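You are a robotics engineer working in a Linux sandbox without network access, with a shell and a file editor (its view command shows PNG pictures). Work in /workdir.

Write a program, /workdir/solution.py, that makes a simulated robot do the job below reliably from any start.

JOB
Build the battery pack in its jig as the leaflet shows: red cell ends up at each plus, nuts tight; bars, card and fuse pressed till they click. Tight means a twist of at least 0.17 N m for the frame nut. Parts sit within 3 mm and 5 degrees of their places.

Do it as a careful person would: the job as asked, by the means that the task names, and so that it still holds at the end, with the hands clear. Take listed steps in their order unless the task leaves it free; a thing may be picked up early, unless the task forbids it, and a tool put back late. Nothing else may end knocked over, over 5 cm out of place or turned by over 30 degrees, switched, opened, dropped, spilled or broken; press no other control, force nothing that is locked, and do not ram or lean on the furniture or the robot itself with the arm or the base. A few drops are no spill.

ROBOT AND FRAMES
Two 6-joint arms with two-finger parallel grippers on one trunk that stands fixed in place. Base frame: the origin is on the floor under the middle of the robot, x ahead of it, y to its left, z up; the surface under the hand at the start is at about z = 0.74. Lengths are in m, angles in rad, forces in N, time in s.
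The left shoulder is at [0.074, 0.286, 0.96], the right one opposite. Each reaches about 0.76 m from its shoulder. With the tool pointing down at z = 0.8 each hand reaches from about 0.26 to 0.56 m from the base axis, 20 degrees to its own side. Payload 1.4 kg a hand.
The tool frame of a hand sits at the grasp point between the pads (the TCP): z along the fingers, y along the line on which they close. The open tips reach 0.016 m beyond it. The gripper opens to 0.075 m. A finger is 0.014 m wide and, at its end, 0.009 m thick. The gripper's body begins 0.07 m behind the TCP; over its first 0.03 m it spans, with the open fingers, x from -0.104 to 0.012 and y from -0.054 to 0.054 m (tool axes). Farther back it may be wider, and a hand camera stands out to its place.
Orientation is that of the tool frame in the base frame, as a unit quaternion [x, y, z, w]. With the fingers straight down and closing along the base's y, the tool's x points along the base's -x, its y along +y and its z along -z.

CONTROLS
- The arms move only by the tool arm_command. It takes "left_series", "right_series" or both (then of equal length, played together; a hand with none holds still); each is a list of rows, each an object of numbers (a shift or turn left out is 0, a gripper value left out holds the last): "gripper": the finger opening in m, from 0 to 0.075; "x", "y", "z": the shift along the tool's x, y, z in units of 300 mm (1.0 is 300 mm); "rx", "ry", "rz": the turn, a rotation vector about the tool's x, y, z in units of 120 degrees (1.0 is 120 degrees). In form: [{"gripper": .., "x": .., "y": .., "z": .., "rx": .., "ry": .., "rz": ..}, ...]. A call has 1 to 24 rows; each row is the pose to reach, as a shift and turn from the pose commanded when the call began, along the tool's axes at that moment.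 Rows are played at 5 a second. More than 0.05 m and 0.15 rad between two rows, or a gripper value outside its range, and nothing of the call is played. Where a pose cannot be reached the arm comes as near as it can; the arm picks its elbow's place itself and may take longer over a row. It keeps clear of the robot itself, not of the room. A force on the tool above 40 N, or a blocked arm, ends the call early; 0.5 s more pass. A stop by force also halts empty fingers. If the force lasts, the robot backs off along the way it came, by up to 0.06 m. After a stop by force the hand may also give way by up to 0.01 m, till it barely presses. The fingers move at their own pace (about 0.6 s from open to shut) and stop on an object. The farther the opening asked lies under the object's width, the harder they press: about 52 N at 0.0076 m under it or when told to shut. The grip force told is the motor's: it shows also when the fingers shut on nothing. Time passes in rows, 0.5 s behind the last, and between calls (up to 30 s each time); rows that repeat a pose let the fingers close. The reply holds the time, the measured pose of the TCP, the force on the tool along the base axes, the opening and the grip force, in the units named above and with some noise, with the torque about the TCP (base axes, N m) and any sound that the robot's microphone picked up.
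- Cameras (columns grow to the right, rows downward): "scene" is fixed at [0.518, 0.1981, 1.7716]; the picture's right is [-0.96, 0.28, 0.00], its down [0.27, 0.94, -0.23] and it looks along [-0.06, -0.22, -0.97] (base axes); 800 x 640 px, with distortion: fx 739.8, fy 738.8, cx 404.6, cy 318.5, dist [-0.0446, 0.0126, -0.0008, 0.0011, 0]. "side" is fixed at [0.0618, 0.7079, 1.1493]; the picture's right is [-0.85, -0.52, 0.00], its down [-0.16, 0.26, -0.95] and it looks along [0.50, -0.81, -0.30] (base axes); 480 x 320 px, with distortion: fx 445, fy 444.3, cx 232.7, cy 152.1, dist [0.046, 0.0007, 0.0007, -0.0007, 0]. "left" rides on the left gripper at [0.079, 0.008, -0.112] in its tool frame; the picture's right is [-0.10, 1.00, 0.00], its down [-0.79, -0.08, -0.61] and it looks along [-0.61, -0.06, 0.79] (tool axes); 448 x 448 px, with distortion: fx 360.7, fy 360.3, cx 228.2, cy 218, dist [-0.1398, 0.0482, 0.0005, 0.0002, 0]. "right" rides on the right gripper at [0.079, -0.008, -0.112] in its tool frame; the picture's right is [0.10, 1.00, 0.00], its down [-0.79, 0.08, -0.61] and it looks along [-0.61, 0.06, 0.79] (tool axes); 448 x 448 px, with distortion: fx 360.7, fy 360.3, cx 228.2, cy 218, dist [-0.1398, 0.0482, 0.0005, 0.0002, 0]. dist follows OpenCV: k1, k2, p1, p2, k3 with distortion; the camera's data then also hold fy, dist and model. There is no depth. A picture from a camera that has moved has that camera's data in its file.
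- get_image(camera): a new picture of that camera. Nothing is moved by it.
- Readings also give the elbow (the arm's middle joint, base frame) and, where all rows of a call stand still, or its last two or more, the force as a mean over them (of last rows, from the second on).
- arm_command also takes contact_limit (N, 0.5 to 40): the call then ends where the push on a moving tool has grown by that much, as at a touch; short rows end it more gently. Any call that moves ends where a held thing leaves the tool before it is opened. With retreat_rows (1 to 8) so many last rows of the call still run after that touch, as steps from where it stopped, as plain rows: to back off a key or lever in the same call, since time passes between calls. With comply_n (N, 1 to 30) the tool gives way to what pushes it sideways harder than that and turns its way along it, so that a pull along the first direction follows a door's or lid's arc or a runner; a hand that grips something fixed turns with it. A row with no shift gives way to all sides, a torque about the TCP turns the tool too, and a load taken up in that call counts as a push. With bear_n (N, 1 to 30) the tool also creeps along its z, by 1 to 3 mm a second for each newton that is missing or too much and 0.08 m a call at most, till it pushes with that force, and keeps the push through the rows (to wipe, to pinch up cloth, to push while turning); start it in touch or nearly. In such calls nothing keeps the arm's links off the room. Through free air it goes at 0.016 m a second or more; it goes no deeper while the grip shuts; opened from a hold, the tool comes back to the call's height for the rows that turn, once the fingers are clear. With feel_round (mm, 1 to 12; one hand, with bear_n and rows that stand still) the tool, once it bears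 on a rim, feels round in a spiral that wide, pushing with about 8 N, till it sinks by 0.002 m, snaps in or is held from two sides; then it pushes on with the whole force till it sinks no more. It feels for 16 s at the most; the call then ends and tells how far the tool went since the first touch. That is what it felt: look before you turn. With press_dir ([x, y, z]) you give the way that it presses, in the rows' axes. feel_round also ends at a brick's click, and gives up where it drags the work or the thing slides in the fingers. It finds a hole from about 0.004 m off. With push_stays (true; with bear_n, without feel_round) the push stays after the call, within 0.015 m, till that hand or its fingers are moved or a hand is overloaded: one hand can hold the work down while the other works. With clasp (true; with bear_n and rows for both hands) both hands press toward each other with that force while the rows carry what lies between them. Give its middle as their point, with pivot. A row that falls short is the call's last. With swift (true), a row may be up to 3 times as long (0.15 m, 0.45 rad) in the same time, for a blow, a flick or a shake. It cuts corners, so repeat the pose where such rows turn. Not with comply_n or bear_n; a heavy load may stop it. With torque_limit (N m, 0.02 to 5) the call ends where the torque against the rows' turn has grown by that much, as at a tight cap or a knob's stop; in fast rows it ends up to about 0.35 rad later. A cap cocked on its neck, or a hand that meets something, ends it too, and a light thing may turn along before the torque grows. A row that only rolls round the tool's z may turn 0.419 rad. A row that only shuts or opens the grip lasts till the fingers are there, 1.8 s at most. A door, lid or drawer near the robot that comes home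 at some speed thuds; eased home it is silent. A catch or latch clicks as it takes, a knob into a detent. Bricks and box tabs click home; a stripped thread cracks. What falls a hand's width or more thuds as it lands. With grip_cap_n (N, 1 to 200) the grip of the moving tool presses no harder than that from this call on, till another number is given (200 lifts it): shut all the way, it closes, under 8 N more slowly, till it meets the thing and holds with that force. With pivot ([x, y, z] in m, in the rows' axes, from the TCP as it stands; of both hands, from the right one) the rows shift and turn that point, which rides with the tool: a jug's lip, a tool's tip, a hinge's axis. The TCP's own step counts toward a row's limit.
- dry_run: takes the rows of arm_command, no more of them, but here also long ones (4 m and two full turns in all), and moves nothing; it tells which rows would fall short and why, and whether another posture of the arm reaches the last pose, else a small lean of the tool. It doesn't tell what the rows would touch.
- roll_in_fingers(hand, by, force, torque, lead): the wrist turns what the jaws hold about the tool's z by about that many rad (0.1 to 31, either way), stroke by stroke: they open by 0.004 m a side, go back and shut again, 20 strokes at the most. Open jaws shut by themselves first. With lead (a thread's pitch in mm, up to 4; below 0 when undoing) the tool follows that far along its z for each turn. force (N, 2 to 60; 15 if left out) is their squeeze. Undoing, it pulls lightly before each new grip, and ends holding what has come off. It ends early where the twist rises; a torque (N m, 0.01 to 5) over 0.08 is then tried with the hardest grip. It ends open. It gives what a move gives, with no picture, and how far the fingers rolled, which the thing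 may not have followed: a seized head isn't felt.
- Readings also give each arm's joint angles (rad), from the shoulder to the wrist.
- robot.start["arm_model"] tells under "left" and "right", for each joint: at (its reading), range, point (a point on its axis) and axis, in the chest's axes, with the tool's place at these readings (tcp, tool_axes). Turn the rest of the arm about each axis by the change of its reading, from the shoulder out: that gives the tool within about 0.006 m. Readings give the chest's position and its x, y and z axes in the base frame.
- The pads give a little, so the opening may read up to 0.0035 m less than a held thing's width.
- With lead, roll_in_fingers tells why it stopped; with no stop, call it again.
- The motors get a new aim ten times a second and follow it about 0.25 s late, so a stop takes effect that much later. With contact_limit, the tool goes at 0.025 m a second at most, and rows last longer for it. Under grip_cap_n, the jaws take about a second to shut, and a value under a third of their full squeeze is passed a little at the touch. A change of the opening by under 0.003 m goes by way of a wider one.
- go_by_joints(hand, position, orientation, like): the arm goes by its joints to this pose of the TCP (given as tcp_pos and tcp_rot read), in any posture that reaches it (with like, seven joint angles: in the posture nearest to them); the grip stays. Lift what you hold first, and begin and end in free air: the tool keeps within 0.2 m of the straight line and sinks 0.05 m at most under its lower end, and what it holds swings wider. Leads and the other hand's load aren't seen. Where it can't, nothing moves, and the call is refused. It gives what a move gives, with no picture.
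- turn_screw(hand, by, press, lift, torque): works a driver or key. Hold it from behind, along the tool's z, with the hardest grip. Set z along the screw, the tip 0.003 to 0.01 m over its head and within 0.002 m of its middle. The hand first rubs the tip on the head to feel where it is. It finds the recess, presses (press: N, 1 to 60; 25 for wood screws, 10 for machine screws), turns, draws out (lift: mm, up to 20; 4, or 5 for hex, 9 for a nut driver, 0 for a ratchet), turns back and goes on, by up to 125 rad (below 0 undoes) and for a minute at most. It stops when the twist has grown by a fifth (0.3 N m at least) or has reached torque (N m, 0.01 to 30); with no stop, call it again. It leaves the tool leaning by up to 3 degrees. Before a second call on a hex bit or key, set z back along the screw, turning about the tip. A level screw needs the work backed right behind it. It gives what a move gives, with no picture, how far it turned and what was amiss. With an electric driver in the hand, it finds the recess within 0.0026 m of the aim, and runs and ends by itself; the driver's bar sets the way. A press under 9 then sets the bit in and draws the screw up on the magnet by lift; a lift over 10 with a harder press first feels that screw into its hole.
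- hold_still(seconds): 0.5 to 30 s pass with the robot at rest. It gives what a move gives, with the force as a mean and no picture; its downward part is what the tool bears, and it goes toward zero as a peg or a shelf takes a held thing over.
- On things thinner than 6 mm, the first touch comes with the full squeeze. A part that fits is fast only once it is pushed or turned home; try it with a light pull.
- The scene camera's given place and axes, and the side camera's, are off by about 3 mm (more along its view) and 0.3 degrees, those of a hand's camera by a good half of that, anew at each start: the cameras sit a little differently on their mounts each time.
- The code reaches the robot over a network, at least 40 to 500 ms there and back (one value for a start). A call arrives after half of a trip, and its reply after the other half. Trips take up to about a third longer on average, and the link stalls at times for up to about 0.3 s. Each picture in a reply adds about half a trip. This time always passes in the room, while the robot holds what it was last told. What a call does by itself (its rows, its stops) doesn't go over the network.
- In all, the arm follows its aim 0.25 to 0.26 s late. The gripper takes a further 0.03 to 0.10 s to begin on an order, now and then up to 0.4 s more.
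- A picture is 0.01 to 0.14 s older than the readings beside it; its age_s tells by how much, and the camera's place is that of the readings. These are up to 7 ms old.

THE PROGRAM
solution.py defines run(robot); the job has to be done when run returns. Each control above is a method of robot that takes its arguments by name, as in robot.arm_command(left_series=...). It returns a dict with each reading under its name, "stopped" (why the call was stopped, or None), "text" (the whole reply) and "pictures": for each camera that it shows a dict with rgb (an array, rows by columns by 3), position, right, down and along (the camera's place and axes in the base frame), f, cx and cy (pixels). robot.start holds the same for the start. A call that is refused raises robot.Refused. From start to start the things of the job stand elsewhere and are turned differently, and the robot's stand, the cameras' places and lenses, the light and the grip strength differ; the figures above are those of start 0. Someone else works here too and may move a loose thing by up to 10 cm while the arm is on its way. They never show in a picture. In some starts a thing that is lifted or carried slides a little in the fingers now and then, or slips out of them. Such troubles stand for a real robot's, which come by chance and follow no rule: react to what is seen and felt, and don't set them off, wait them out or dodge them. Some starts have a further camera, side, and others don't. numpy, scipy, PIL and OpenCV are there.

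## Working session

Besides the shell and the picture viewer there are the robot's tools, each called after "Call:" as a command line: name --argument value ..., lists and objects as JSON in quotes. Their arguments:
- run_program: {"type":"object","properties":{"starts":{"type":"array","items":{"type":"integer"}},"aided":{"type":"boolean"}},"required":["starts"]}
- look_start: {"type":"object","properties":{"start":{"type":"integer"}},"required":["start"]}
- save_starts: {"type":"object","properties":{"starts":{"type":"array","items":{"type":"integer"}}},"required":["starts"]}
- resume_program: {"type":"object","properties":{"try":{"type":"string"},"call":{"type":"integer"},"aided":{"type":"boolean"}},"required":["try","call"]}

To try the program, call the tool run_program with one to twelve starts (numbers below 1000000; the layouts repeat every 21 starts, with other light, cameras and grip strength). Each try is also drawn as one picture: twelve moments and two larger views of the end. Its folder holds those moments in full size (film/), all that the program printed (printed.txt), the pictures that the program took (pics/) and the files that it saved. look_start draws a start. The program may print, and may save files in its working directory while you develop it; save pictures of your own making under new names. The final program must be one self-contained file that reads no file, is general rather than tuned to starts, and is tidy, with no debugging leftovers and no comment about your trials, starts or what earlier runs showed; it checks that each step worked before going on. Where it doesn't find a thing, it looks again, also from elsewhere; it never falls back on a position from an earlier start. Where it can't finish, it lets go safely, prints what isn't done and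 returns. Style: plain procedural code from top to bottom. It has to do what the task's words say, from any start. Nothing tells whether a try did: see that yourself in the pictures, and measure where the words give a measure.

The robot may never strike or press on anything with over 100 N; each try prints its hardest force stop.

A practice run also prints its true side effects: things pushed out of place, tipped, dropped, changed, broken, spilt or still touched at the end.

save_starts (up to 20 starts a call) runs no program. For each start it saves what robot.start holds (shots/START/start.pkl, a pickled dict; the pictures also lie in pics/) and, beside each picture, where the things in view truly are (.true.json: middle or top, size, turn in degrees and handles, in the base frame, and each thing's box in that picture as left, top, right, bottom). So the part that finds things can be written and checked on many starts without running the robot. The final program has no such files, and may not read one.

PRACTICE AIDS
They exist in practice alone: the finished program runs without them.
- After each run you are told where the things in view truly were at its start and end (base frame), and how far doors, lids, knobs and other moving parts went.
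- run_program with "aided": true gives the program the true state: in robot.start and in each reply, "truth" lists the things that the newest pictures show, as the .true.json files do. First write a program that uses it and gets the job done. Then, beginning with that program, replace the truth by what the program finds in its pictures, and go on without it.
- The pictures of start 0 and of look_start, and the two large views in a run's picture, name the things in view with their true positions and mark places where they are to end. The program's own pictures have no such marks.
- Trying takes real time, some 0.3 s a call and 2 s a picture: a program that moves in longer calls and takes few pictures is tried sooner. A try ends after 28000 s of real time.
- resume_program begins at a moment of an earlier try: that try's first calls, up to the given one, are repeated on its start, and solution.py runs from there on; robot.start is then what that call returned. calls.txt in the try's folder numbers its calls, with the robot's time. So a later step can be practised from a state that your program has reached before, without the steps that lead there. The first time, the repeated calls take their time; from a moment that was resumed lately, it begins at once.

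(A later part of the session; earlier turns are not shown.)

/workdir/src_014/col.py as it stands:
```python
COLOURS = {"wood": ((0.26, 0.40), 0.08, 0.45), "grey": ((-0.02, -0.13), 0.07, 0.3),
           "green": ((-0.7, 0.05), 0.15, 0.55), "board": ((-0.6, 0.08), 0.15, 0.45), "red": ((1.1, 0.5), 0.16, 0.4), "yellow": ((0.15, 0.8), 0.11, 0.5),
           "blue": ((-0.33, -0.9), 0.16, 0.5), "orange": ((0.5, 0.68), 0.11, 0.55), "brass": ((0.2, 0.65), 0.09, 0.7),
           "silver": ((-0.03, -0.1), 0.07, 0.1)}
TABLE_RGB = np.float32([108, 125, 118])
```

View /workdir/v/a.png

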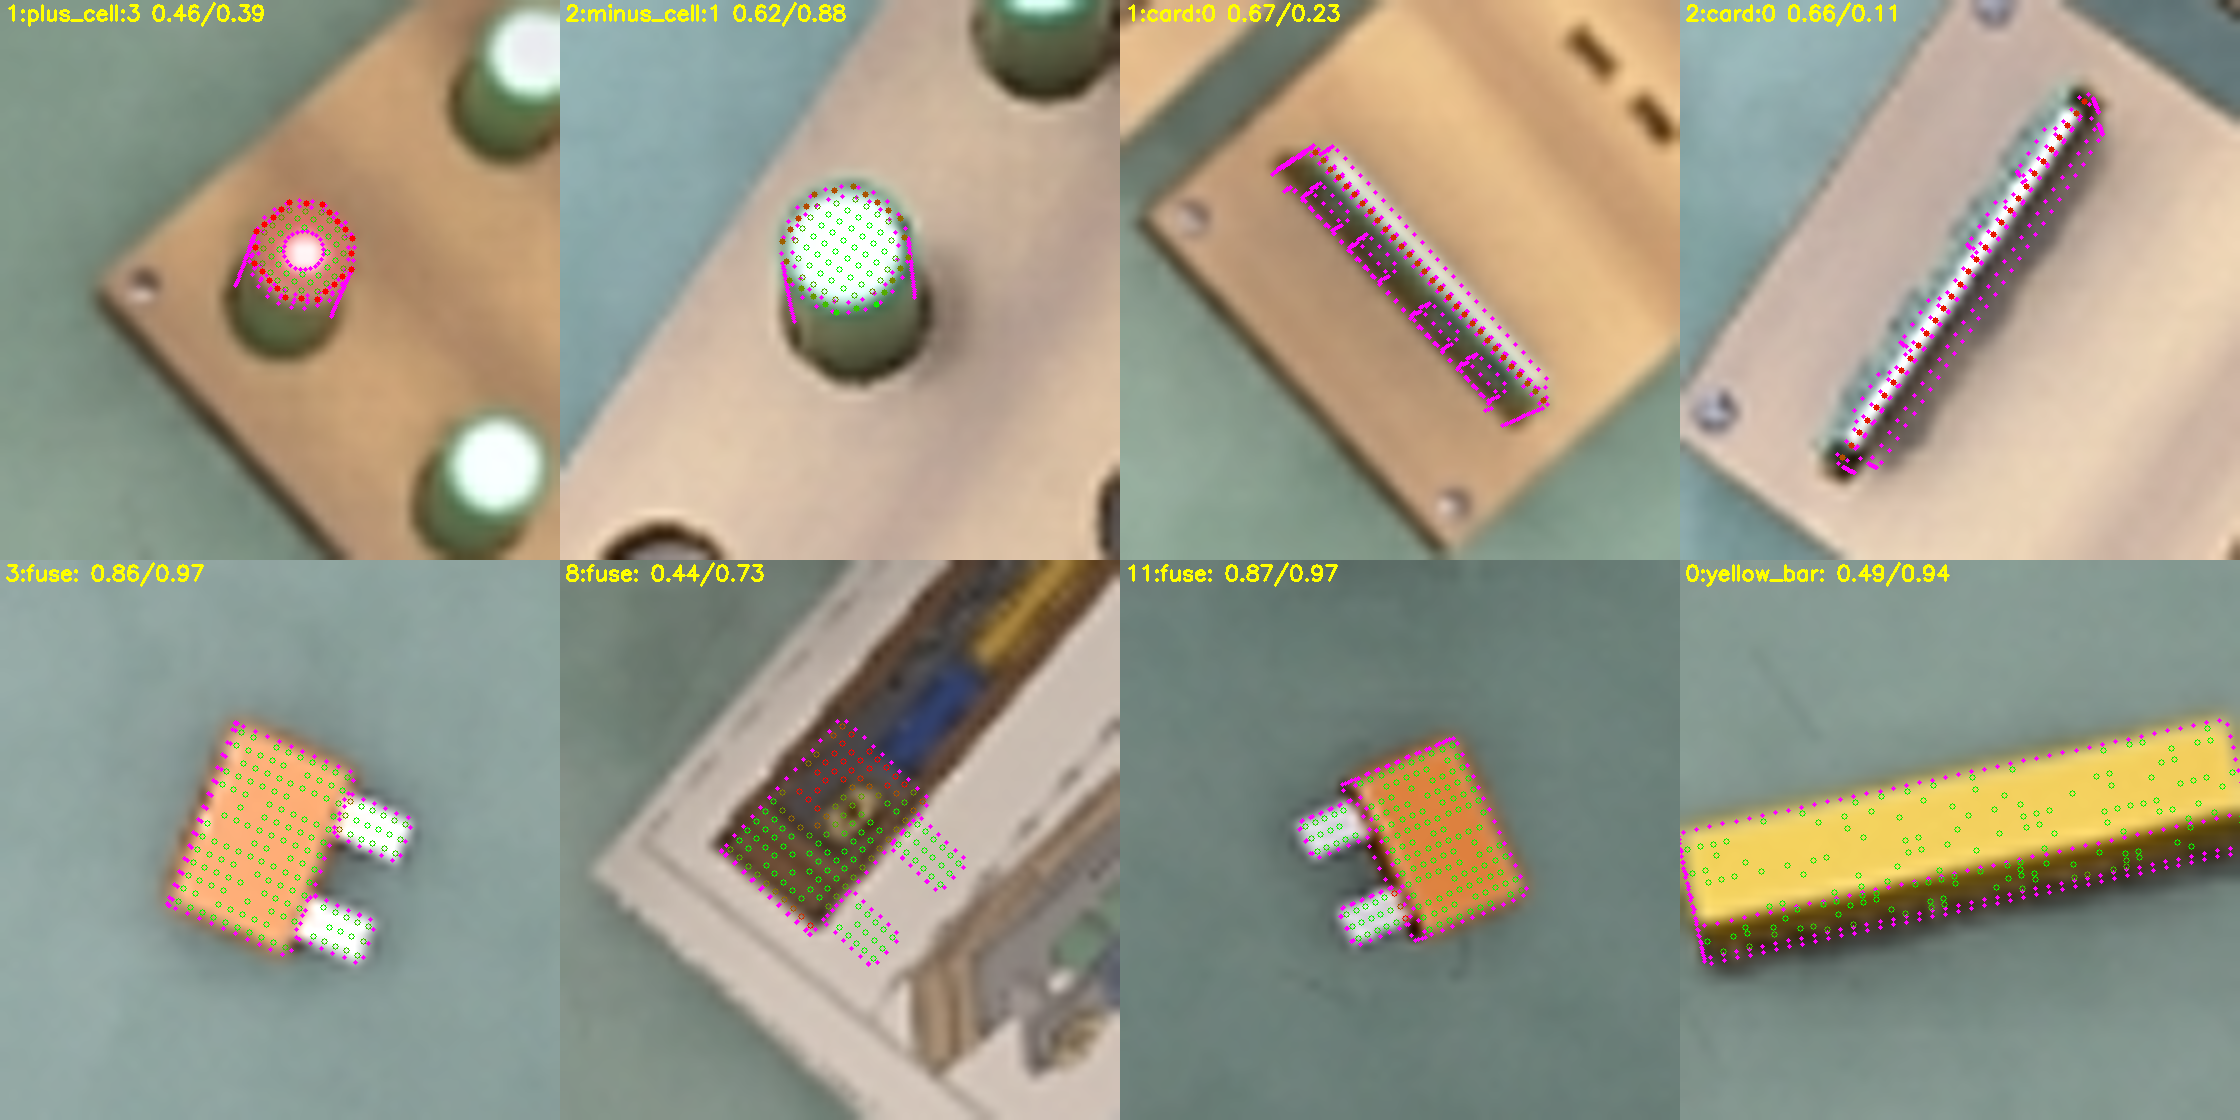

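```bash
cd /workdir; ls; wc -l src/*.py; cat build.py; cat src/a_geom.py src/col.py src/b_parts.py
```

```text
ba0.py
ba1.py
ba2.py
bb0.py
bb1.py
bb2.py
build.py
c1.py
collect.py
cp.py
crop.py
cs.py
cs2.py
d1.py
d2.py
dd.py
dev
e1.py
e2.py
e3.py
e4.py
e5.py
ex.py
fit.py
g1.py
g2.py
k1.py
k2.py
k3.py
kin.py
lg.sh
lib.py
mod.py
p1.py
p2.py
pics
q.py
rk.py
runs
sh.py
shots
solution.py
src
src_014
st.py
start0
t1.py
t2.py
t3.py
t4.py
t5.py
u.py
v
   79 src/a_geom.py
  154 src/b_parts.py
  181 src/c_filter.py
   13 src/col.py
  275 src/d_vision.py
  255 src/e_find.py
  228 src/f_plan.py
  140 src/g_move.py
   22 src/h_seats.py
   78 src/i_look.py
   99 src/j_skills.py
 1524 total
import sys,glob,os
parts=['a_geom','col']+sorted(os.path.basename(p)[:-3] for p in glob.glob('/workdir/src/[b-y]_*.py'))
text=''.join(open(f'/workdir/src/{p}.py').read() for p in parts if os.path.exists(f'/workdir/src/{p}.py'))
for extra in sys.argv[1:]: text+='\n\n'+open(extra).read()
open('/workdir/solution.py','w').write(text.rstrip()+'\n')
print(len(text.splitlines()),'lines')
"""Builds the battery pack in its jig, step by step as the leaflet shows.

Every part has a small edge-and-colour model. One Kalman filter holds the poses of the parts
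together with the errors of the arms and cameras, and each picture updates it. A planner picks
the hand and the grasp for each part, by way of the table where one grasp will not do.
Lengths are in mm and angles in rad, unless a name says otherwise.
"""
from functools import cache
from types import SimpleNamespace as Record

import cv2
import numpy as np
from scipy.spatial.transform import Rotation

cv2.setNumThreads(1)
DEG = np.pi / 180
world = Record()


class Trouble(Exception):
    """A step did not work out."""


# ---------------------------------------------------------------- poses

def pose(at=(0, 0, 0), turn=(0, 0, 0)):
    matrix = np.eye(4)
    matrix[:3, :3] = cv2.Rodrigues(np.array(turn, float))[0]
    matrix[:3, 3] = at
    return matrix


def pose_of_axes(axes, at):
    u, _, vt = np.linalg.svd(np.transpose(axes))
    matrix = pose(at)
    matrix[:3, :3] = u @ vt
    return matrix


def moved(matrix, step):
    return matrix @ pose(step[:3], step[3:])


def offset(a, b):
    """The shift and turn that lead from pose a to pose b, in a's axes."""
    step = np.linalg.inv(a) @ b
    return np.r_[step[:3, 3], Rotation.from_matrix(step[:3, :3]).as_rotvec()]


def apply(matrix, points):
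    return np.asarray(points) @ matrix[:3, :3].T + matrix[:3, 3]


def adjoint(matrix):
    """Turns a small motion given in this frame into one given in the outer frame."""
    turn = matrix[:3, :3]
    return np.block([[turn, np.cross(matrix[:3, 3], turn.T).T], [np.zeros((3, 3)), turn]])


def raised(matrix, height):
    return pose((0, 0, height)) @ matrix


def pointing_down(at, yaw=0.0, pitch=0.0):
    return pose(at, (0, 0, yaw)) @ pose(turn=(0, np.pi - pitch, 0))


def length(vectors):
    return np.linalg.norm(vectors, axis=-1)


def lattice(*axes):
    return np.stack(np.meshgrid(*axes, indexing="ij"), -1).reshape(-1, len(axes))


def evenly(low, high, step):
    count = max(1, round((high - low) / step))
    return low + (np.arange(count) + 0.5) * (high - low) / count


# For each colour: the line of tints that it takes on in shade, sheen and reflections, the
# width of that line, and how well it fits a spot that the light has washed out.
COLOURS = {"wood": ([(0.12, 0.2), (0.4, 0.52)], 0.08, 0.3),
           "grey": ([(0, -0.03), (0, -0.15)], 0.07, 0.3),
           "green": ([(-1.05, -0.03), (-0.37, 0.07), (-0.05, 0.3)], 0.11, 0),
           "red": ([(0.37, 0.17), (1.35, 0.62)], 0.13, 0),
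           "yellow": ([(0.08, 0.4), (0.35, 0.95)], 0.11, 0.5),
           "blue": ([(-0.15, -0.4), (-0.36, -1)], 0.14, 0),
           "orange": ([(0.25, 0.33), (0.75, 0.85)], 0.11, 0.6),
           "brass": ([(0.12, 0.45), (0.32, 0.68)], 0.1, 0.5),
           "silver": ([(-0.06, 0.02), (0.02, -0.1), (0.08, 0.08)], 0.07, 1)}
TABLE_RGB = np.float32([108, 125, 118])

# ---------------------------------------------------------------- the parts
# A part is made of boxes and upright rods; x is its depth, y its length, z = 0 its underside.
# Very thin ones are prints and hole rims.

def box(x, y, z, colour=None):
    low, high = np.array([np.sort(s) if np.ndim(s) else (-s, s) for s in (x, y, z)], float).T
    return Record(low=low, high=high, colour=colour, round=False)


def rod(x, y, radius, z, colour=None):
    solid = box((x - radius, x + radius), (y - radius, y + radius), z, colour)
    solid.round = True
    return solid


def skin(level):
    return level - 0.1, level + 0.1


def screws(x, y, level):
    return [rod(a * x, b * y, 2.6, skin(level + 0.6)) for a in BOTH for b in BOTH]


def bar(pegs, colour):
    half = 11.2 * pegs - 2.55
    return [box(7.9, half, (5.85, 16.4), colour), box(7.9, half, (3.85, 5.85)),
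            *[rod(0, y, 3.3, (0, 3.85)) for y in evenly(-11.2 * pegs, 11.2 * pegs, 22.4)]]


def cell(band, *top):
    return [rod(0, 0, 9, (0, 64.8), "green"), rod(0, 0, 9.05, band, "red"), *top]


BOTH = (-1, 1)
ROW = 13
POCKETS = [78.4 - 22.4 * i for i in range(8)]
POSTS = (108, -108)
RACK_HOLES = [(a * 27.8, y) for a in BOTH for y in (-75, -25, 25, 75)]
STRIPES = (((47, 88), "red"), (43, "yellow"), ((-88, -47), "blue"))
SOLIDS = {
    "jig": [box(44.7, 144.6, (0, 11), "wood"), *screws(39.5, 139.3, 11)]
    + [box(37.8, (b * 123.7, b * 131.5), (11, 18), "wood") for b in BOTH]
    + [box((a * 29.4, a * 37.8), (b * 85.5, b * 123.7), (11, 18), "wood") for a in BOTH for b in BOTH],
    "cell rack": [box(50, 100.1, (0, 21.7), "wood"), *screws(44, 94, 21.7)]
    + [rod(x, y, 10.3, skin(21.7)) for x, y in RACK_HOLES],
    "card rack": [box(50, 40, (0, 16.9), "wood"), *screws(44, 34, 16.9), box((-26.9, -23.1), 31.8, skin(16.9))]
    + [box((27.5, 31.1), (b * 3.3, b * 12.8), skin(16.9)) for b in BOTH],
    "holder": [box(28.1, 122, (0, 17.7), "grey"), box((-21, -17.3), (-65.6, -4.3), skin(17.7))]
    + [box((-20.8, -17.6), (y - 4, y + 4), skin(17.7)) for y in (42.1, 58.1)]
    + [rod(ROW, y, 9.5, skin(17.7)) for y in POCKETS]
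    + [rod(ROW, y, 6.45, (17.7, 61), "grey") for y in POSTS]
    + [rod(ROW, y, 2.9, (61, 88)) for y in POSTS],
    "frame": [box(15.15, 121.9, (0, 12.3), "grey")]
    + [rod(0, y, 4.8, skin(12.3)) for y in POCKETS] + [rod(0, y, 3.8, skin(12.3)) for y in POSTS]
    + [box((a * 10.85, a * 15.25), y, skin(12.3), colour) for a in BOTH for y, colour in STRIPES]
    + [box(skin(a * 15.15), y, (0, 12.3), colour) for a in BOTH for y, colour in STRIPES],
    "plus cell": cell((58.1, 63.1), rod(0, 0, 8, skin(64.8), "red"), rod(0, 0, 3.5, skin(64.9))),
    "minus cell": cell((1.7, 6.7), rod(0, 0, 7.55, skin(64.8), "silver")),
    "nut": [rod(0, 0, 11.75, (5.9, 15.7), "brass"), rod(0, 0, 6.8, (0, 5.9)), rod(0, 0, 3.8, skin(15.7))],
    "blue bar": bar(2, "blue"),
    "yellow bar": bar(4, "yellow"),
    "red bar": bar(2, "red"),
    "card": [box(0.8, 29.85, (0, 37.9), "green"), box((0.8, 3.35), 27.5, (16.3, 37)),
             box(skin(-0.8), 26.1, (0, 9))]
    + [box((-3, -0.8), (y - 3.9, y + 3.9), (19.1, 28.7)) for y in (-20, -8, 8, 20)],
    "fuse": [box(3.85, 14.5, (11, 30.6), "orange")]
    + [box(0.45, (b * 4.7, b * 11.5), (0, 11), "silver") for b in BOTH],
}


def is_round(kind):
    return kind.endswith(("cell", "nut"))


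def is_print(solid):
    return min(solid.high - solid.low) < 0.5


def outline_of(solid):
    """The corners of a solid's cross-section."""
    middle, half = (solid.high + solid.low)[:2] / 2, (solid.high - solid.low)[:2] / 2
    if not solid.round:
        return middle + half * np.array([(-1, -1), (1, -1), (1, 1), (-1, 1)])
    angles = np.arange(24) * np.pi / 12
    return middle + 1.005 * half * np.c_[np.cos(angles), np.sin(angles)]


def is_inside(solid, points, margin):
    away = np.abs(points - (solid.high + solid.low) / 2) / ((solid.high - solid.low) / 2 + margin)
    return (away.max(1) < 1) & ((length(away[:, :2]) < 1) | (not solid.round))


def edges_of(solid, step):
    """Rows of point, direction times length, the two face normals, and 1 if it is only a contour."""
    rows, up = [], np.array([0, 0, 1.0])
    size = solid.high - solid.low
    ring = np.c_[outline_of(solid), np.zeros(24 if solid.round else 4)]
    sides = np.roll(ring, -1, 0) - ring
    normals = np.cross(sides, up) / length(sides)[:, None]

    def line(start, along, face, other, contour=0):
        parts = evenly(0, 1, step / length(along))
        rows.extend(np.r_[start + part * along, along / len(parts), face, other, contour] for part in parts)

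    for i, (corner, side) in enumerate(zip(ring, sides)):
        if length(side) > 1 or solid.round:
            line(corner + solid.high[2] * up, side, up, normals[i])
            if size[2] > 1:
                line(corner + solid.low[2] * up, side, -up, normals[i])
        if size[2] > 1:
            line(corner + solid.low[2] * up, size[2] * up, normals[i - 1], normals[i], solid.round)
    return np.array(rows)


def faces_of(solid, step):
    """Rows of point and normal, spread over the surface."""
    rows = []
    for axis in (2,) if solid.round else (0, 1, 2):
        for sign, level in ((-1, solid.low[axis]), (1, solid.high[axis])):
            spans = [[level] if k == axis else evenly(solid.low[k], solid.high[k], step) for k in range(3)]
            rows += [np.r_[point, sign * np.eye(3)[axis]] for point in lattice(*spans)]
    if solid.round and not is_print(solid):
        ring = outline_of(solid)[::2]
        normals = (ring - ring.mean(0)) / length(ring - ring.mean(0))[:, None]
        rows += [np.r_[point, z, normal, 0] for point, normal in zip(0.99 * ring + 0.01 * ring.mean(0), normals)
                 for z in evenly(solid.low[2], solid.high[2], step)]
    rows = np.array(rows)
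    return rows[is_inside(solid, rows[:, :3], 0.01)]


@cache
def shape_of(kind):
    solids = SOLIDS[kind]
    corners = [np.array([(*xy, z) for xy in outline_of(s) for z in (s.low[2], s.high[2])]) for s in solids]
    low, high = np.vstack(corners).min(0), np.vstack(corners).max(0)
    step = 2 if length(high - low) < 100 else 3.5
    edges, probes, colours = [], [], []
    for solid in solids:
        lines, faces = edges_of(solid, step), faces_of(solid, step)
        for other in solids:
            if other is not solid:
                faces = faces[~is_inside(other, faces[:, :3] + 0.05 * faces[:, 3:], 0)]
                covered = is_inside(other, lines[:, :3] + 0.3 * (lines[:, 6:9] - lines[:, 9:12]), 0) & (lines[:, 12] == 0)
                lines[covered, 6:9] = lines[covered, 9:12]
        edges.append(lines)
        if solid.colour:
            probes.append(faces)
            colours += [list(COLOURS).index(solid.colour)] * len(faces)
    return Record(edges=np.vstack(edges), probes=np.vstack(probes), colours=np.array(colours),
                  solids=[s for s in solids if not is_print(s)],
                  corners=[c for c, s in zip(corners, solids) if not is_print(s)],
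                  middle=(low + high) / 2, radius=length(high - low) / 2)
```

```bash
cd /workdir; cat src/c_filter.py src/d_vision.py
```

```text
# ---------------------------------------------------------------- the arms

# Cross-sections of a finger in the tool frame: its far edge x, its thickness, and z.
FINGER = [(-4.6, 2.5, 15.3), (-17.8, 5.2, 0.7), (-29, 7.4, -12.3), (-55, 18.7, -39.5), (-94, 25, -55), (-94, 28, -63)]
FINGER_BACK = 6.4
FINGER_OUTLINE = np.array([(-41.1, 1.7, -25.2), (-17.8, 0.1, 0.7), (-4.6, 0.1, 15.2), (5.3, 0.2, 15.4),
                           (6.5, 2.4, 14.8), (6.1, 3.7, 9.5), (6.3, 7.4, -12.3), (6.5, 18.7, -39.5)])


def hand_blocks(gap):
    """The fingers, body, motor, boom and camera of a hand, each as eight corners in the tool frame."""
    blocks = []
    for side in BOTH:
        cuts = [lattice([z], (x, FINGER_BACK), side * (gap / 2 + np.array([0, thick]))) for x, thick, z in FINGER]
        blocks += [np.roll(np.vstack(pair), -1, 1) for pair in zip(cuts, cuts[1:])]
    camera = apply(pose((79, 0, -112), (0, -0.66, 0)), lattice((-12, 12), (-21, 21), (-23, 0)))
    return blocks + [lattice((-98, 8), (-54, 54), (-100, -63)), lattice((-76, -10), (-33, 33), (-205, -100)),
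                     lattice((-10, 79), (-14, 14), (-129, -115)), camera]


def chain(arm, joints):
    """The tool's pose at these joint angles, and the motion that each joint gives it."""
    link, motions = np.eye(4), []
    for axis, point, angle in zip(arm.axes, arm.points, joints - arm.at):
        along = link[:3, :3] @ axis
        motions.append(np.r_[np.cross(apply(link, point), along), along])
        link = link @ pose(point, axis * angle) @ pose(-point)
    return link @ arm.tool, np.transpose(motions)


def bends(arm, tools):
    """The angles between the links that bring the tool to each of these poses."""
    shoulder, upper, fore, neck = arm.links
    x, y, height = np.moveaxis(tools[..., :3, :3] @ arm.wrist + tools[..., :3, 3] - arm.foot, -1, 0)
    swing = np.arctan2(y, x)
    cos, sin = np.cos(swing)[..., None], np.sin(swing)[..., None]
    outward = cos * tools[..., 0, :3] + sin * tools[..., 1, :3]
    sideways = cos * tools[..., 1, :3] - sin * tools[..., 0, :3]
    lean = np.arctan2(outward[..., 2], -tools[..., 2, 2])
    hinge = np.cos(lean)[..., None] * outward + np.sin(lean)[..., None] * tools[..., 2, :3]
    out, up = np.hypot(x, y) - shoulder - neck * np.sin(lean), height + neck * np.cos(lean)
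    elbow = np.arccos(np.clip((out ** 2 + up ** 2 - upper ** 2 - fore ** 2) / (2 * upper * fore), -1, 1))
    lift = np.arctan2(out, up) - np.arctan2(fore * np.sin(elbow), upper + fore * np.cos(elbow))
    return np.stack([swing, lift, elbow, np.pi - lean - lift - elbow, np.arcsin(np.clip(sideways[..., 2], -1, 1)),
                     np.arctan2(hinge[..., 1], -hinge[..., 0])], -1)


def joints_for(arm, tools):
    return arm.at + arm.signs * (bends(arm, tools) - arm.bends)


def read_pose(reply, name):
    return pose(1000 * np.array(reply[name + "_tcp_pos"]), Rotation.from_quat(reply[name + "_tcp_rot"]).as_rotvec())


def camera_pose(picture):
    return pose_of_axes([picture["right"], picture["down"], picture["along"]], 1000 * np.array(picture["position"]))


def add_arm(name, side, start):
    model = start["arm_model"][name]
    used = [i for i, axis in enumerate(model["axis"]) if any(axis)]
    chest = pose_of_axes(start["chest axes"], 1000 * np.array(start["chest position"]))
    axes = np.array(model["axis"])[used] @ chest[:3, :3].T
    points = apply(chest, 1000 * np.array(model["point"])[used])
    tool = chest @ pose_of_axes(model["tool_axes"], 1000 * np.array(model["tcp"]))
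    wrist = points[5] + axes[5] * ((points[4] - points[5]) @ axes[5])
    arm = Record(name=name, kind="arm", side=side, axes=axes / length(axes)[:, None], points=points, tool=tool,
                 at=np.array(model["at"])[used], limits=np.array(model["range"])[used].T,
                 foot=np.r_[points[0, :2], points[1, 2]], wrist=apply(np.linalg.inv(tool), wrist),
                 links=(length((points[1] - points[0])[:2]), *length(np.diff([*points[1:4], wrist], axis=0))),
                 read=read_pose(start, name), gap=1000 * start[name + "_finger_gap"], slot=new_slot(18), held=None)
    arm.bends = bends(arm, tool)
    arm.signs = np.sign([(bends(arm, chain(arm, arm.at + 0.01 * e)[0]) - arm.bends) @ e for e in np.eye(6)])
    usual = pointing_down((400, side * 100, 820))
    arm.usual = joints_for(arm, usual)
    world.spread[arm.slot, arm.slot] = np.diag(np.repeat([0.045, 0.012, PLAY], 6) ** 2)
    arm.base = add_node(None, pose(arm.foot), [25] * 3 + [0.02] * 3)
    arm.mount = np.linalg.inv(arm.read) @ camera_pose(start["pictures"][name])
    arm.camera = add_node(arm, arm.mount, [2] * 3 + [0.004] * 3, balance=None)
    slope = (np.linalg.inv(adjoint(usual)) @ locate_hand(arm, usual)[1])[:3]
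    correct(slope, np.zeros(3), 8.0 ** 2 * np.eye(3), 1e3 * np.eye(3))
    return arm


# ---------------------------------------------------------------- the filter
# A node is a pose on a parent: the table, a hand or another part. An arm has an offset, a gain
# and some play at each joint, which tell where its hand truly is when it is read somewhere.

STATES = 192
PLAY = 0.003


def new_slot(size):
    world.used += size
    return slice(world.used - size, world.used)


def add_node(parent, local, doubt, kind="node", **fields):
    node = Record(slot=new_slot(6), kind=kind, **fields)
    world.nodes.append(node)
    settle(node, parent, local, doubt)
    return node


def settle(node, parent, local, doubt, about=None):
    """Puts a node on a parent anew, forgetting what was known of it."""
    node.parent, node.local = parent, local
    world.spread[node.slot] = world.spread[:, node.slot] = 0
    loosen(node, doubt, about)


def loosen(node, doubt, about=None):
    """Adds doubt along and round the parent's axes, about a point that is given in them."""
    if about is None:
        about = apply(node.local, node.shape.middle if hasattr(node, "shape") else np.zeros(3))
    root = adjoint(np.linalg.inv(node.local) @ pose(about)) * doubt
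    root[5] *= not is_round(node.kind)
    world.spread[node.slot, node.slot] += root @ root.T


def locate_hand(arm, read):
    joints = joints_for(arm, read)
    zero, gain, play = world.state[arm.slot].reshape(3, 6)
    tool, motions = chain(arm, joints + zero + gain * (joints - arm.usual) + play)
    base, slope = locate(arm.base)
    base = base @ pose(-arm.foot)
    slope[:, arm.slot] = adjoint(base) @ np.hstack([motions, motions * (joints - arm.usual), motions])
    return base @ tool, slope


def locate(node):
    """A node's pose in the base frame, and how it moves with the filter's states."""
    if node is None:
        return np.eye(4), np.zeros((6, STATES))
    if node.kind == "arm":
        return locate_hand(node, node.read)
    place, slope = locate(node.parent)
    place = place @ node.local
    slope[:, node.slot] += adjoint(place)
    return place, slope


def where(node):
    return locate(node)[0]


def joints_to_reach(arm, targets):
    """The joint angles that the arm reads when its hand is truly at each of these poses."""
    zero, gain, play = world.state[arm.slot].reshape(3, 6)
    joints = joints_for(arm, pose(arm.foot) @ np.linalg.inv(arm.base.local) @ targets)
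    return (joints - zero - play + gain * arm.usual) / (1 + gain)


def reading_for(arm, target):
    return chain(arm, joints_to_reach(arm, target))[0]


def note_pose(arm, read):
    """Takes a new reading. The play in the joints is the less known the farther they have moved."""
    keep = np.exp(-np.abs(joints_for(arm, read) - joints_for(arm, arm.read)).max() / 0.25)
    play = slice(arm.slot.stop - 6, arm.slot.stop)
    world.state[play] *= keep
    world.spread[play] *= keep
    world.spread[:, play] *= keep
    world.spread[play, play] += (1 - keep ** 2) * PLAY ** 2 * np.eye(6)
    arm.read = read


def correct(slope, found, floor, weight):
    """Takes in a best fit that was found with the prior slope . spread . slope' + floor and this information."""
    link = world.spread @ slope.T
    prior = slope @ link + floor
    world.state += link @ np.linalg.solve(prior, found)
    world.spread -= link @ np.linalg.solve(np.eye(len(found)) + weight @ prior, weight) @ link.T
    world.spread = (world.spread + world.spread.T) / 2
    for node in world.nodes:
        node.local = moved(node.local, world.state[node.slot])
        world.state[node.slot] = 0


# ---------------------------------------------------------------- pictures

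def project(shot, points):
    """Pixels of points that are given in the camera's axes."""
    depth = np.maximum(points[..., 2], 5)
    x, y = points[..., 0] / depth, points[..., 1] / depth
    k1, k2, p1, p2, k3 = shot.dist
    r2 = np.minimum(x * x + y * y, 1.5)
    scale = 1 + r2 * (k1 + r2 * (k2 + r2 * k3))
    bent = [x * scale + 2 * p1 * x * y + p2 * (r2 + 2 * x * x), y * scale + p1 * (r2 + 2 * y * y) + 2 * p2 * x * y]
    return np.stack(bent, -1) * shot.focus + shot.centre


def pixels_of(shot, points):
    return project(shot, apply(np.linalg.inv(where(shot.camera)), points))


def sample(image, pixels, outside=0):
    """The image at a grid of pixels (rows by columns by 2)."""
    return cv2.remap(image, np.float32(pixels), None, cv2.INTER_LINEAR, borderValue=(outside,) * 4)


def blur(image, width):
    return cv2.GaussianBlur(image, (0, 0), width)


def fill(mask, pixels, value=1):
    cv2.fillConvexPoly(mask, cv2.convexHull(np.int32(np.round(np.clip(pixels, -9999, 9999)))), value)


def tint_of(rgb):
    """Red against green, and yellow against blue, whatever the brightness."""
    red, green, blue = np.moveaxis(rgb, -1, 0)
    return np.stack([red - green, (red + green) / 2 - blue], -1) / (rgb.mean(-1, keepdims=True) + 12)


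def gradients(rgb):
    smooth = blur(rgb, 0.6)
    return [cv2.Sobel(smooth, cv2.CV_32F, dx, 1 - dx, ksize=1) / 2 for dx in (1, 0)]


def edge_field(rgb):
    """Each pixel's edge as a vector at twice its angle, near 1 long where it is clear."""
    gx, gy = gradients(rgb)
    xx, yy, xy = (gx * gx).sum(2), (gy * gy).sum(2), (gx * gy).sum(2)
    faint = (0.05 * blur(rgb.mean(2), 2) + 3) ** 2
    return np.dstack([xx - yy, 2 * xy]) / (xx + yy + faint)[..., None]


def robot_mask(shot):
    """Where the robot hides the view."""
    mask = np.zeros(shot.rgb.shape[:2], np.uint8)
    for arm in world.arms:
        if shot.camera is arm.camera:
            for block in hand_blocks(arm.gap)[:-3]:
                fill(mask, project(shot, apply(np.linalg.inv(arm.camera.local), block)))
        elif shot.camera is world.scene:
            hand, joints = where(arm), bends(arm, arm.read)
            for block in hand_blocks(arm.gap):
                fill(mask, pixels_of(shot, apply(hand, block + 8 * np.sign(block - block.mean(0)))))
            leans = np.cumsum(np.r_[0, joints[1:4]]) + (np.pi / 2, 0, 0, 0)
            links = np.c_[np.outer(np.sin(leans), (np.cos(joints[0]), np.sin(joints[0]))), np.cos(leans)]
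            knots = arm.foot + np.cumsum(links * np.array(arm.links)[:, None], 0)
            for ends in zip(knots, knots[1:]):
                fill(mask, pixels_of(shot, np.vstack([end + 50 * lattice(BOTH, BOTH, BOTH) for end in ends])))
    return cv2.dilate(mask, np.ones((7, 7), np.uint8))


def white_balance(shot):
    """The gains that give the table, which is the greenest of the wide surfaces, its usual colour."""
    pixels = pixels_of(shot, lattice(np.arange(330, 630, 5), np.arange(-300, 300, 5), [table_level()]))[None]
    colours = sample(blur(shot.rgb, 1), pixels)[sample(shot.mask, pixels, 1) == 0]
    redness = tint_of(colours)[:, 0]
    gains = TABLE_RGB / np.median(colours[redness <= np.percentile(redness, 30)], 0)
    return np.float32(gains / gains.mean())


def develop(picture, camera):
    """Works out from a picture all that the fits need."""
    rgb = np.float32(picture["rgb"])
    shot = Record(camera=camera, rgb=rgb, dist=picture.get("dist", np.zeros(5)), gradients=gradients(rgb),
                  focus=np.array([picture["f"], picture.get("fy", picture["f"])]),
                  centre=np.array([picture["cx"], picture["cy"]]), field=edge_field(rgb), likeness={})
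    shot.mask = robot_mask(shot)
    if camera.balance is None:
        camera.balance = white_balance(shot)
    shot.tint = tint_of(blur(rgb, 0.7) * camera.balance)
    shot.glare = blur(np.float32(np.sort(rgb, 2)[..., 1] > 235), 0.7)
    return shot


def colour_map(shot, index):
    """From 0 to 1: how like a colour each pixel is."""
    if index not in shot.likeness:
        line, width, washed = list(COLOURS.values())[index]
        likeness = washed * shot.glare
        for start, end in np.float32([line[:-1], line[1:]]).transpose(1, 0, 2):
            share = np.clip((shot.tint - start) @ (end - start) / length(end - start) ** 2, 0, 1)[..., None]
            likeness = np.maximum(likeness, np.exp(-0.5 * (length(shot.tint - start - share * (end - start)) / width) ** 2))
        shot.likeness[index] = likeness
    return shot.likeness[index]


# ---------------------------------------------------------------- fitting parts to a picture

def is_hidden(eye, points, blockers):
    """Which points lie behind a solid of one of these (shape, pose) pairs."""
    hidden = np.zeros(len(points), bool)
    rays = (points - eye) / length(points - eye)[:, None]
    for shape, place in blockers:
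        middle = apply(place, shape.middle) - eye
        near = np.flatnonzero(middle @ middle - (rays @ middle) ** 2 < shape.radius ** 2)
        if not len(near):
            continue
        start = apply(np.linalg.inv(place), eye)
        ray = (points[near] - eye) @ place[:3, :3] + 1e-9
        for solid in shape.solids:
            a, b = (solid.low + 0.3 - start) / ray, (solid.high - 0.3 - start) / ray
            enter, leave = np.minimum(a, b).max(1), np.maximum(a, b).min(1)
            if solid.round:
                away, radius = start[:2] - (solid.low + solid.high)[:2] / 2, (solid.high - solid.low)[0] / 2 - 0.3
                square, dot = (ray[:, :2] ** 2).sum(1), ray[:, :2] @ away
                half = np.sqrt(np.maximum(dot ** 2 - square * (away @ away - radius ** 2), 0))
                enter, leave = np.maximum(enter, (-dot - half) / square), np.minimum(leave, (half - dot) / square)
            hidden[near] |= np.maximum(enter, 0) < np.minimum(leave, 1)
    return hidden


def facing_edges(shape, place, eye):
    """The edge samples of a shape that face the eye, as rows of point and direction."""
    toward = apply(np.linalg.inv(place), eye) - shape.edges[:, :3]
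    a, b = ((toward * shape.edges[:, k:k + 3]).sum(1) > 0 for k in (6, 9))
    rows = shape.edges[np.where(shape.edges[:, 12] > 0, a != b, a | b)]
    return np.c_[apply(place, rows[:, :3]), rows[:, 3:6] @ place[:3, :3].T]


def in_sight(shot, camera, subjects, blockers):
    """The edge samples and colour probes of these (shape, pose) pairs that a camera at this pose sees."""
    edges, probes, colours, eye = [], [], [], camera[:3, 3]
    for shape, place in subjects:
        edges.append(facing_edges(shape, place, eye))
        toward = apply(np.linalg.inv(place), eye) - shape.probes[:, :3]
        facing = np.flatnonzero((toward * shape.probes[:, 3:]).sum(1) > 0.4 * length(toward))
        facing = facing[np.random.default_rng(0).permutation(len(facing))[:150]]
        probes.append(apply(place, shape.probes[facing, :3]))
        colours.append(shape.colours[facing])
    edges, probes, colours = np.vstack(edges), np.vstack(probes), np.concatenate(colours)
    points = np.vstack([edges[:, :3], probes])
    local = apply(np.linalg.inv(camera), points)
    pixels = project(shot, local)
    seen = (length(local[:, :2]) < 1.1 * local[:, 2]) & (sample(shot.mask, pixels[None], 1)[0] == 0)
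    seen &= ((pixels > 4) & (pixels < np.array(shot.mask.shape[::-1]) - 5)).all(1)
    seen[seen] = ~is_hidden(eye, points[seen], blockers)
    on_edge, on_face = seen[:len(edges)], seen[len(edges):]
    return Record(edges=edges[on_edge], probes=probes[on_face], colours=colours[on_face], share=on_edge.mean())


def flow(shot, view, points):
    """The pixels of points, and how they move with a small motion of the frame they are given in."""
    pixels = project(shot, apply(view, points))
    shifts = np.stack([project(shot, apply(view, points + 0.01 * e)) - pixels for e in np.eye(3)], -1) / 0.01
    return pixels, np.concatenate([shifts, np.cross(points[:, None], shifts)], -1)


def edge_flow(shot, view, edges):
    """As flow, with each sample's normal and length in the picture."""
    pixels, slopes = flow(shot, view, edges[:, :3])
    along = np.einsum("nij,nj->ni", slopes[..., :3], edges[:, 3:])
    size = length(along) + 1e-9
    return pixels, slopes, along[:, ::-1] * (1, -1) / size[:, None], size


def rough_search(shot, view, sight, prior):
    """The motion within the prior that best lays the model over the picture's edges and colours."""
    pixels, slopes, normals, size = edge_flow(shot, view, sight.edges[::len(sight.edges) // 250 + 1])
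    doubled = np.float32(np.c_[normals[:, 0] ** 2 - normals[:, 1] ** 2, 2 * normals.prod(1)] * size[:, None] / size.sum())
    every = len(sight.probes) // 80 + 1
    spots, spot_slopes = flow(shot, view, sight.probes[::every])
    colours = sight.colours[::every]
    root = np.linalg.cholesky(prior)
    _, widths, modes = np.linalg.svd((slopes @ root).reshape(-1, 6) / np.sqrt(len(pixels)), full_matrices=False)
    modes, best, reach = root @ modes.T / widths, np.zeros(6), 3 * widths
    while reach[0] > 1.6:
        step = 1.5
        while np.prod(2 * (reach // step) + 1) > 5000:
            step *= 1.15
        tries = best + lattice(*[np.arange(-n, n + 1) * step for n in reach // step])
        motions = np.float32(tries @ modes.T)
        moved_pixels = (motions @ np.float32(slopes).reshape(-1, 6).T).reshape(len(tries), -1, 2) + np.float32(pixels)
        score = sample(blur(shot.field, 0.5 * step), moved_pixels).reshape(len(tries), -1) @ doubled.ravel()
        score *= max(1, step / 2.5)
        for colour in set(colours):
            moved_spots = spots[colours == colour] + np.einsum("nij,tj->tni", spot_slopes[colours == colour], motions)
            score += 0.5 * sample(colour_map(shot, colour), moved_spots).sum(1) / len(spots)
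        best = tries[np.argmax(score - 0.006 * ((tries / widths) ** 2).sum(1))]
        reach = np.minimum(reach, step if step > 1.5 else 0)
    return modes @ best


def nearest_edges(shot, pixels, normals, reach):
    """How far along its normal each sample finds an edge in the picture, and how clear that is (0 to 1)."""
    steps = np.arange(-reach - 0.5, reach + 0.6, 0.5)
    line = pixels[:, None] + normals[:, None] * steps[:, None]
    aside = (normals[:, ::-1] * (1, -1))[:, None]
    gx, gy = (sum(sample(image, line + k * aside) for k in (-1, 0, 1)) / 3 for image in shot.gradients)
    nx, ny = normals.T[:, :, None, None]
    across, along = length(gx * nx + gy * ny), length(gx * ny - gy * nx)
    faint = 0.02 * sample(shot.rgb, line).mean((1, 2))[:, None] + 2
    inner = across[:, 1:-1]
    peak = (inner >= across[:, :-2]) & (inner > across[:, 2:]) & (inner > faint) & (inner > 1.5 * along[:, 1:-1])
    merit = peak * np.sqrt(np.minimum(inner, 30)) * np.exp(-(steps[1:-1] / reach) ** 2)
    best = merit.argmax(1) + 1
    a, b, c = (across[np.arange(len(pixels)), best + k] for k in (-1, 0, 1))
    clarity = (merit.max(1) > 0) * np.minimum(0.4 * b / faint[:, 0], 1)
    return steps[best] + 0.25 * (a - c) / np.minimum(a - 2 * b + c, -1e-6), clarity


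def fine_search(shot, view, edges, prior, motion):
    """Draws the model's edges onto the picture's: the motion, its information and the share that fits."""
    stiffness = np.linalg.inv(prior)
    for reach in (3, 2.5, 2):
        pixels, slopes, normals, size = edge_flow(shot, moved(view, motion), edges)
        misses, found = nearest_edges(shot, pixels, normals, reach)
        rows, worth, step = np.einsum("ni,nij->nj", normals, slopes), np.minimum(size, 6) / 3, np.zeros(6)
        for _ in range(4):
            weights = worth * found / (1 + ((misses - rows @ step) * 2.5 / reach) ** 2) ** 2
            weight = rows.T @ (rows * weights[:, None])
            step = np.linalg.solve(weight + stiffness, rows.T @ (weights * misses) - stiffness @ motion)
        motion = motion + step
    return motion, weight, np.average(found * (np.abs(misses - rows @ step) < 1), weights=worth)


def colour_match(shot, view, sight):
    """From 0 to 1: how well the colours agree, away from the blurred edges. The worst colour counts most."""
    spots, outline = project(shot, apply(view, sight.probes)), project(shot, apply(view, sight.edges[:, :3]))
    clear = np.minimum(length(spots[:, None] - outline).min(1) / 2.5, 1) ** 2 + 1e-6
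    colours = np.unique(sight.colours)
    weights = clear * (sight.colours == colours[:, None])
    matches = [np.average(sample(colour_map(shot, k), spots[None])[0], weights=row) for k, row in zip(colours, weights)]
    return 1 / np.average(1 / (np.array(matches) + 0.2), weights=np.minimum(weights.sum(1), 12)) - 0.2


def fit(shot, subjects, blockers, prior):
    """Fits (shape, pose) pairs to a picture as one body. The motion is given in the first one's frame."""
    into = np.linalg.inv(subjects[0][1])
    subjects, blockers = ([(shape, into @ place) for shape, place in pairs] for pairs in (subjects, blockers))
    camera = into @ where(shot.camera)
    view = np.linalg.inv(camera)
    sight = in_sight(shot, camera, subjects, subjects + blockers)
    if len(sight.edges) < 15:
        return None
    motion = rough_search(shot, view, sight, prior)
    sight = in_sight(shot, np.linalg.inv(moved(view, motion)), subjects, subjects + blockers)
    if len(sight.edges) < 15 or len(sight.probes) < 4:
        return None
    motion, weight, support = fine_search(shot, view, sight.edges, prior, motion)
    colour = colour_match(shot, moved(view, motion), sight)
    return Record(motion=motion, weight=weight, support=support, colour=colour, share=sight.share,
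                  quality=support + 0.6 * colour)


def relative_slope(node, camera):
    """How a node moves against the camera, in its own axes, with the filter's states."""
    place, slope = locate(node)
    return np.linalg.inv(adjoint(place)) @ (slope - locate(camera)[1])


def known(*left_out):
    return [thing for thing in world.things if thing.found and not any(thing is other for other in left_out)]


def placed(things):
    return [(thing.shape, where(thing)) for thing in things]
```

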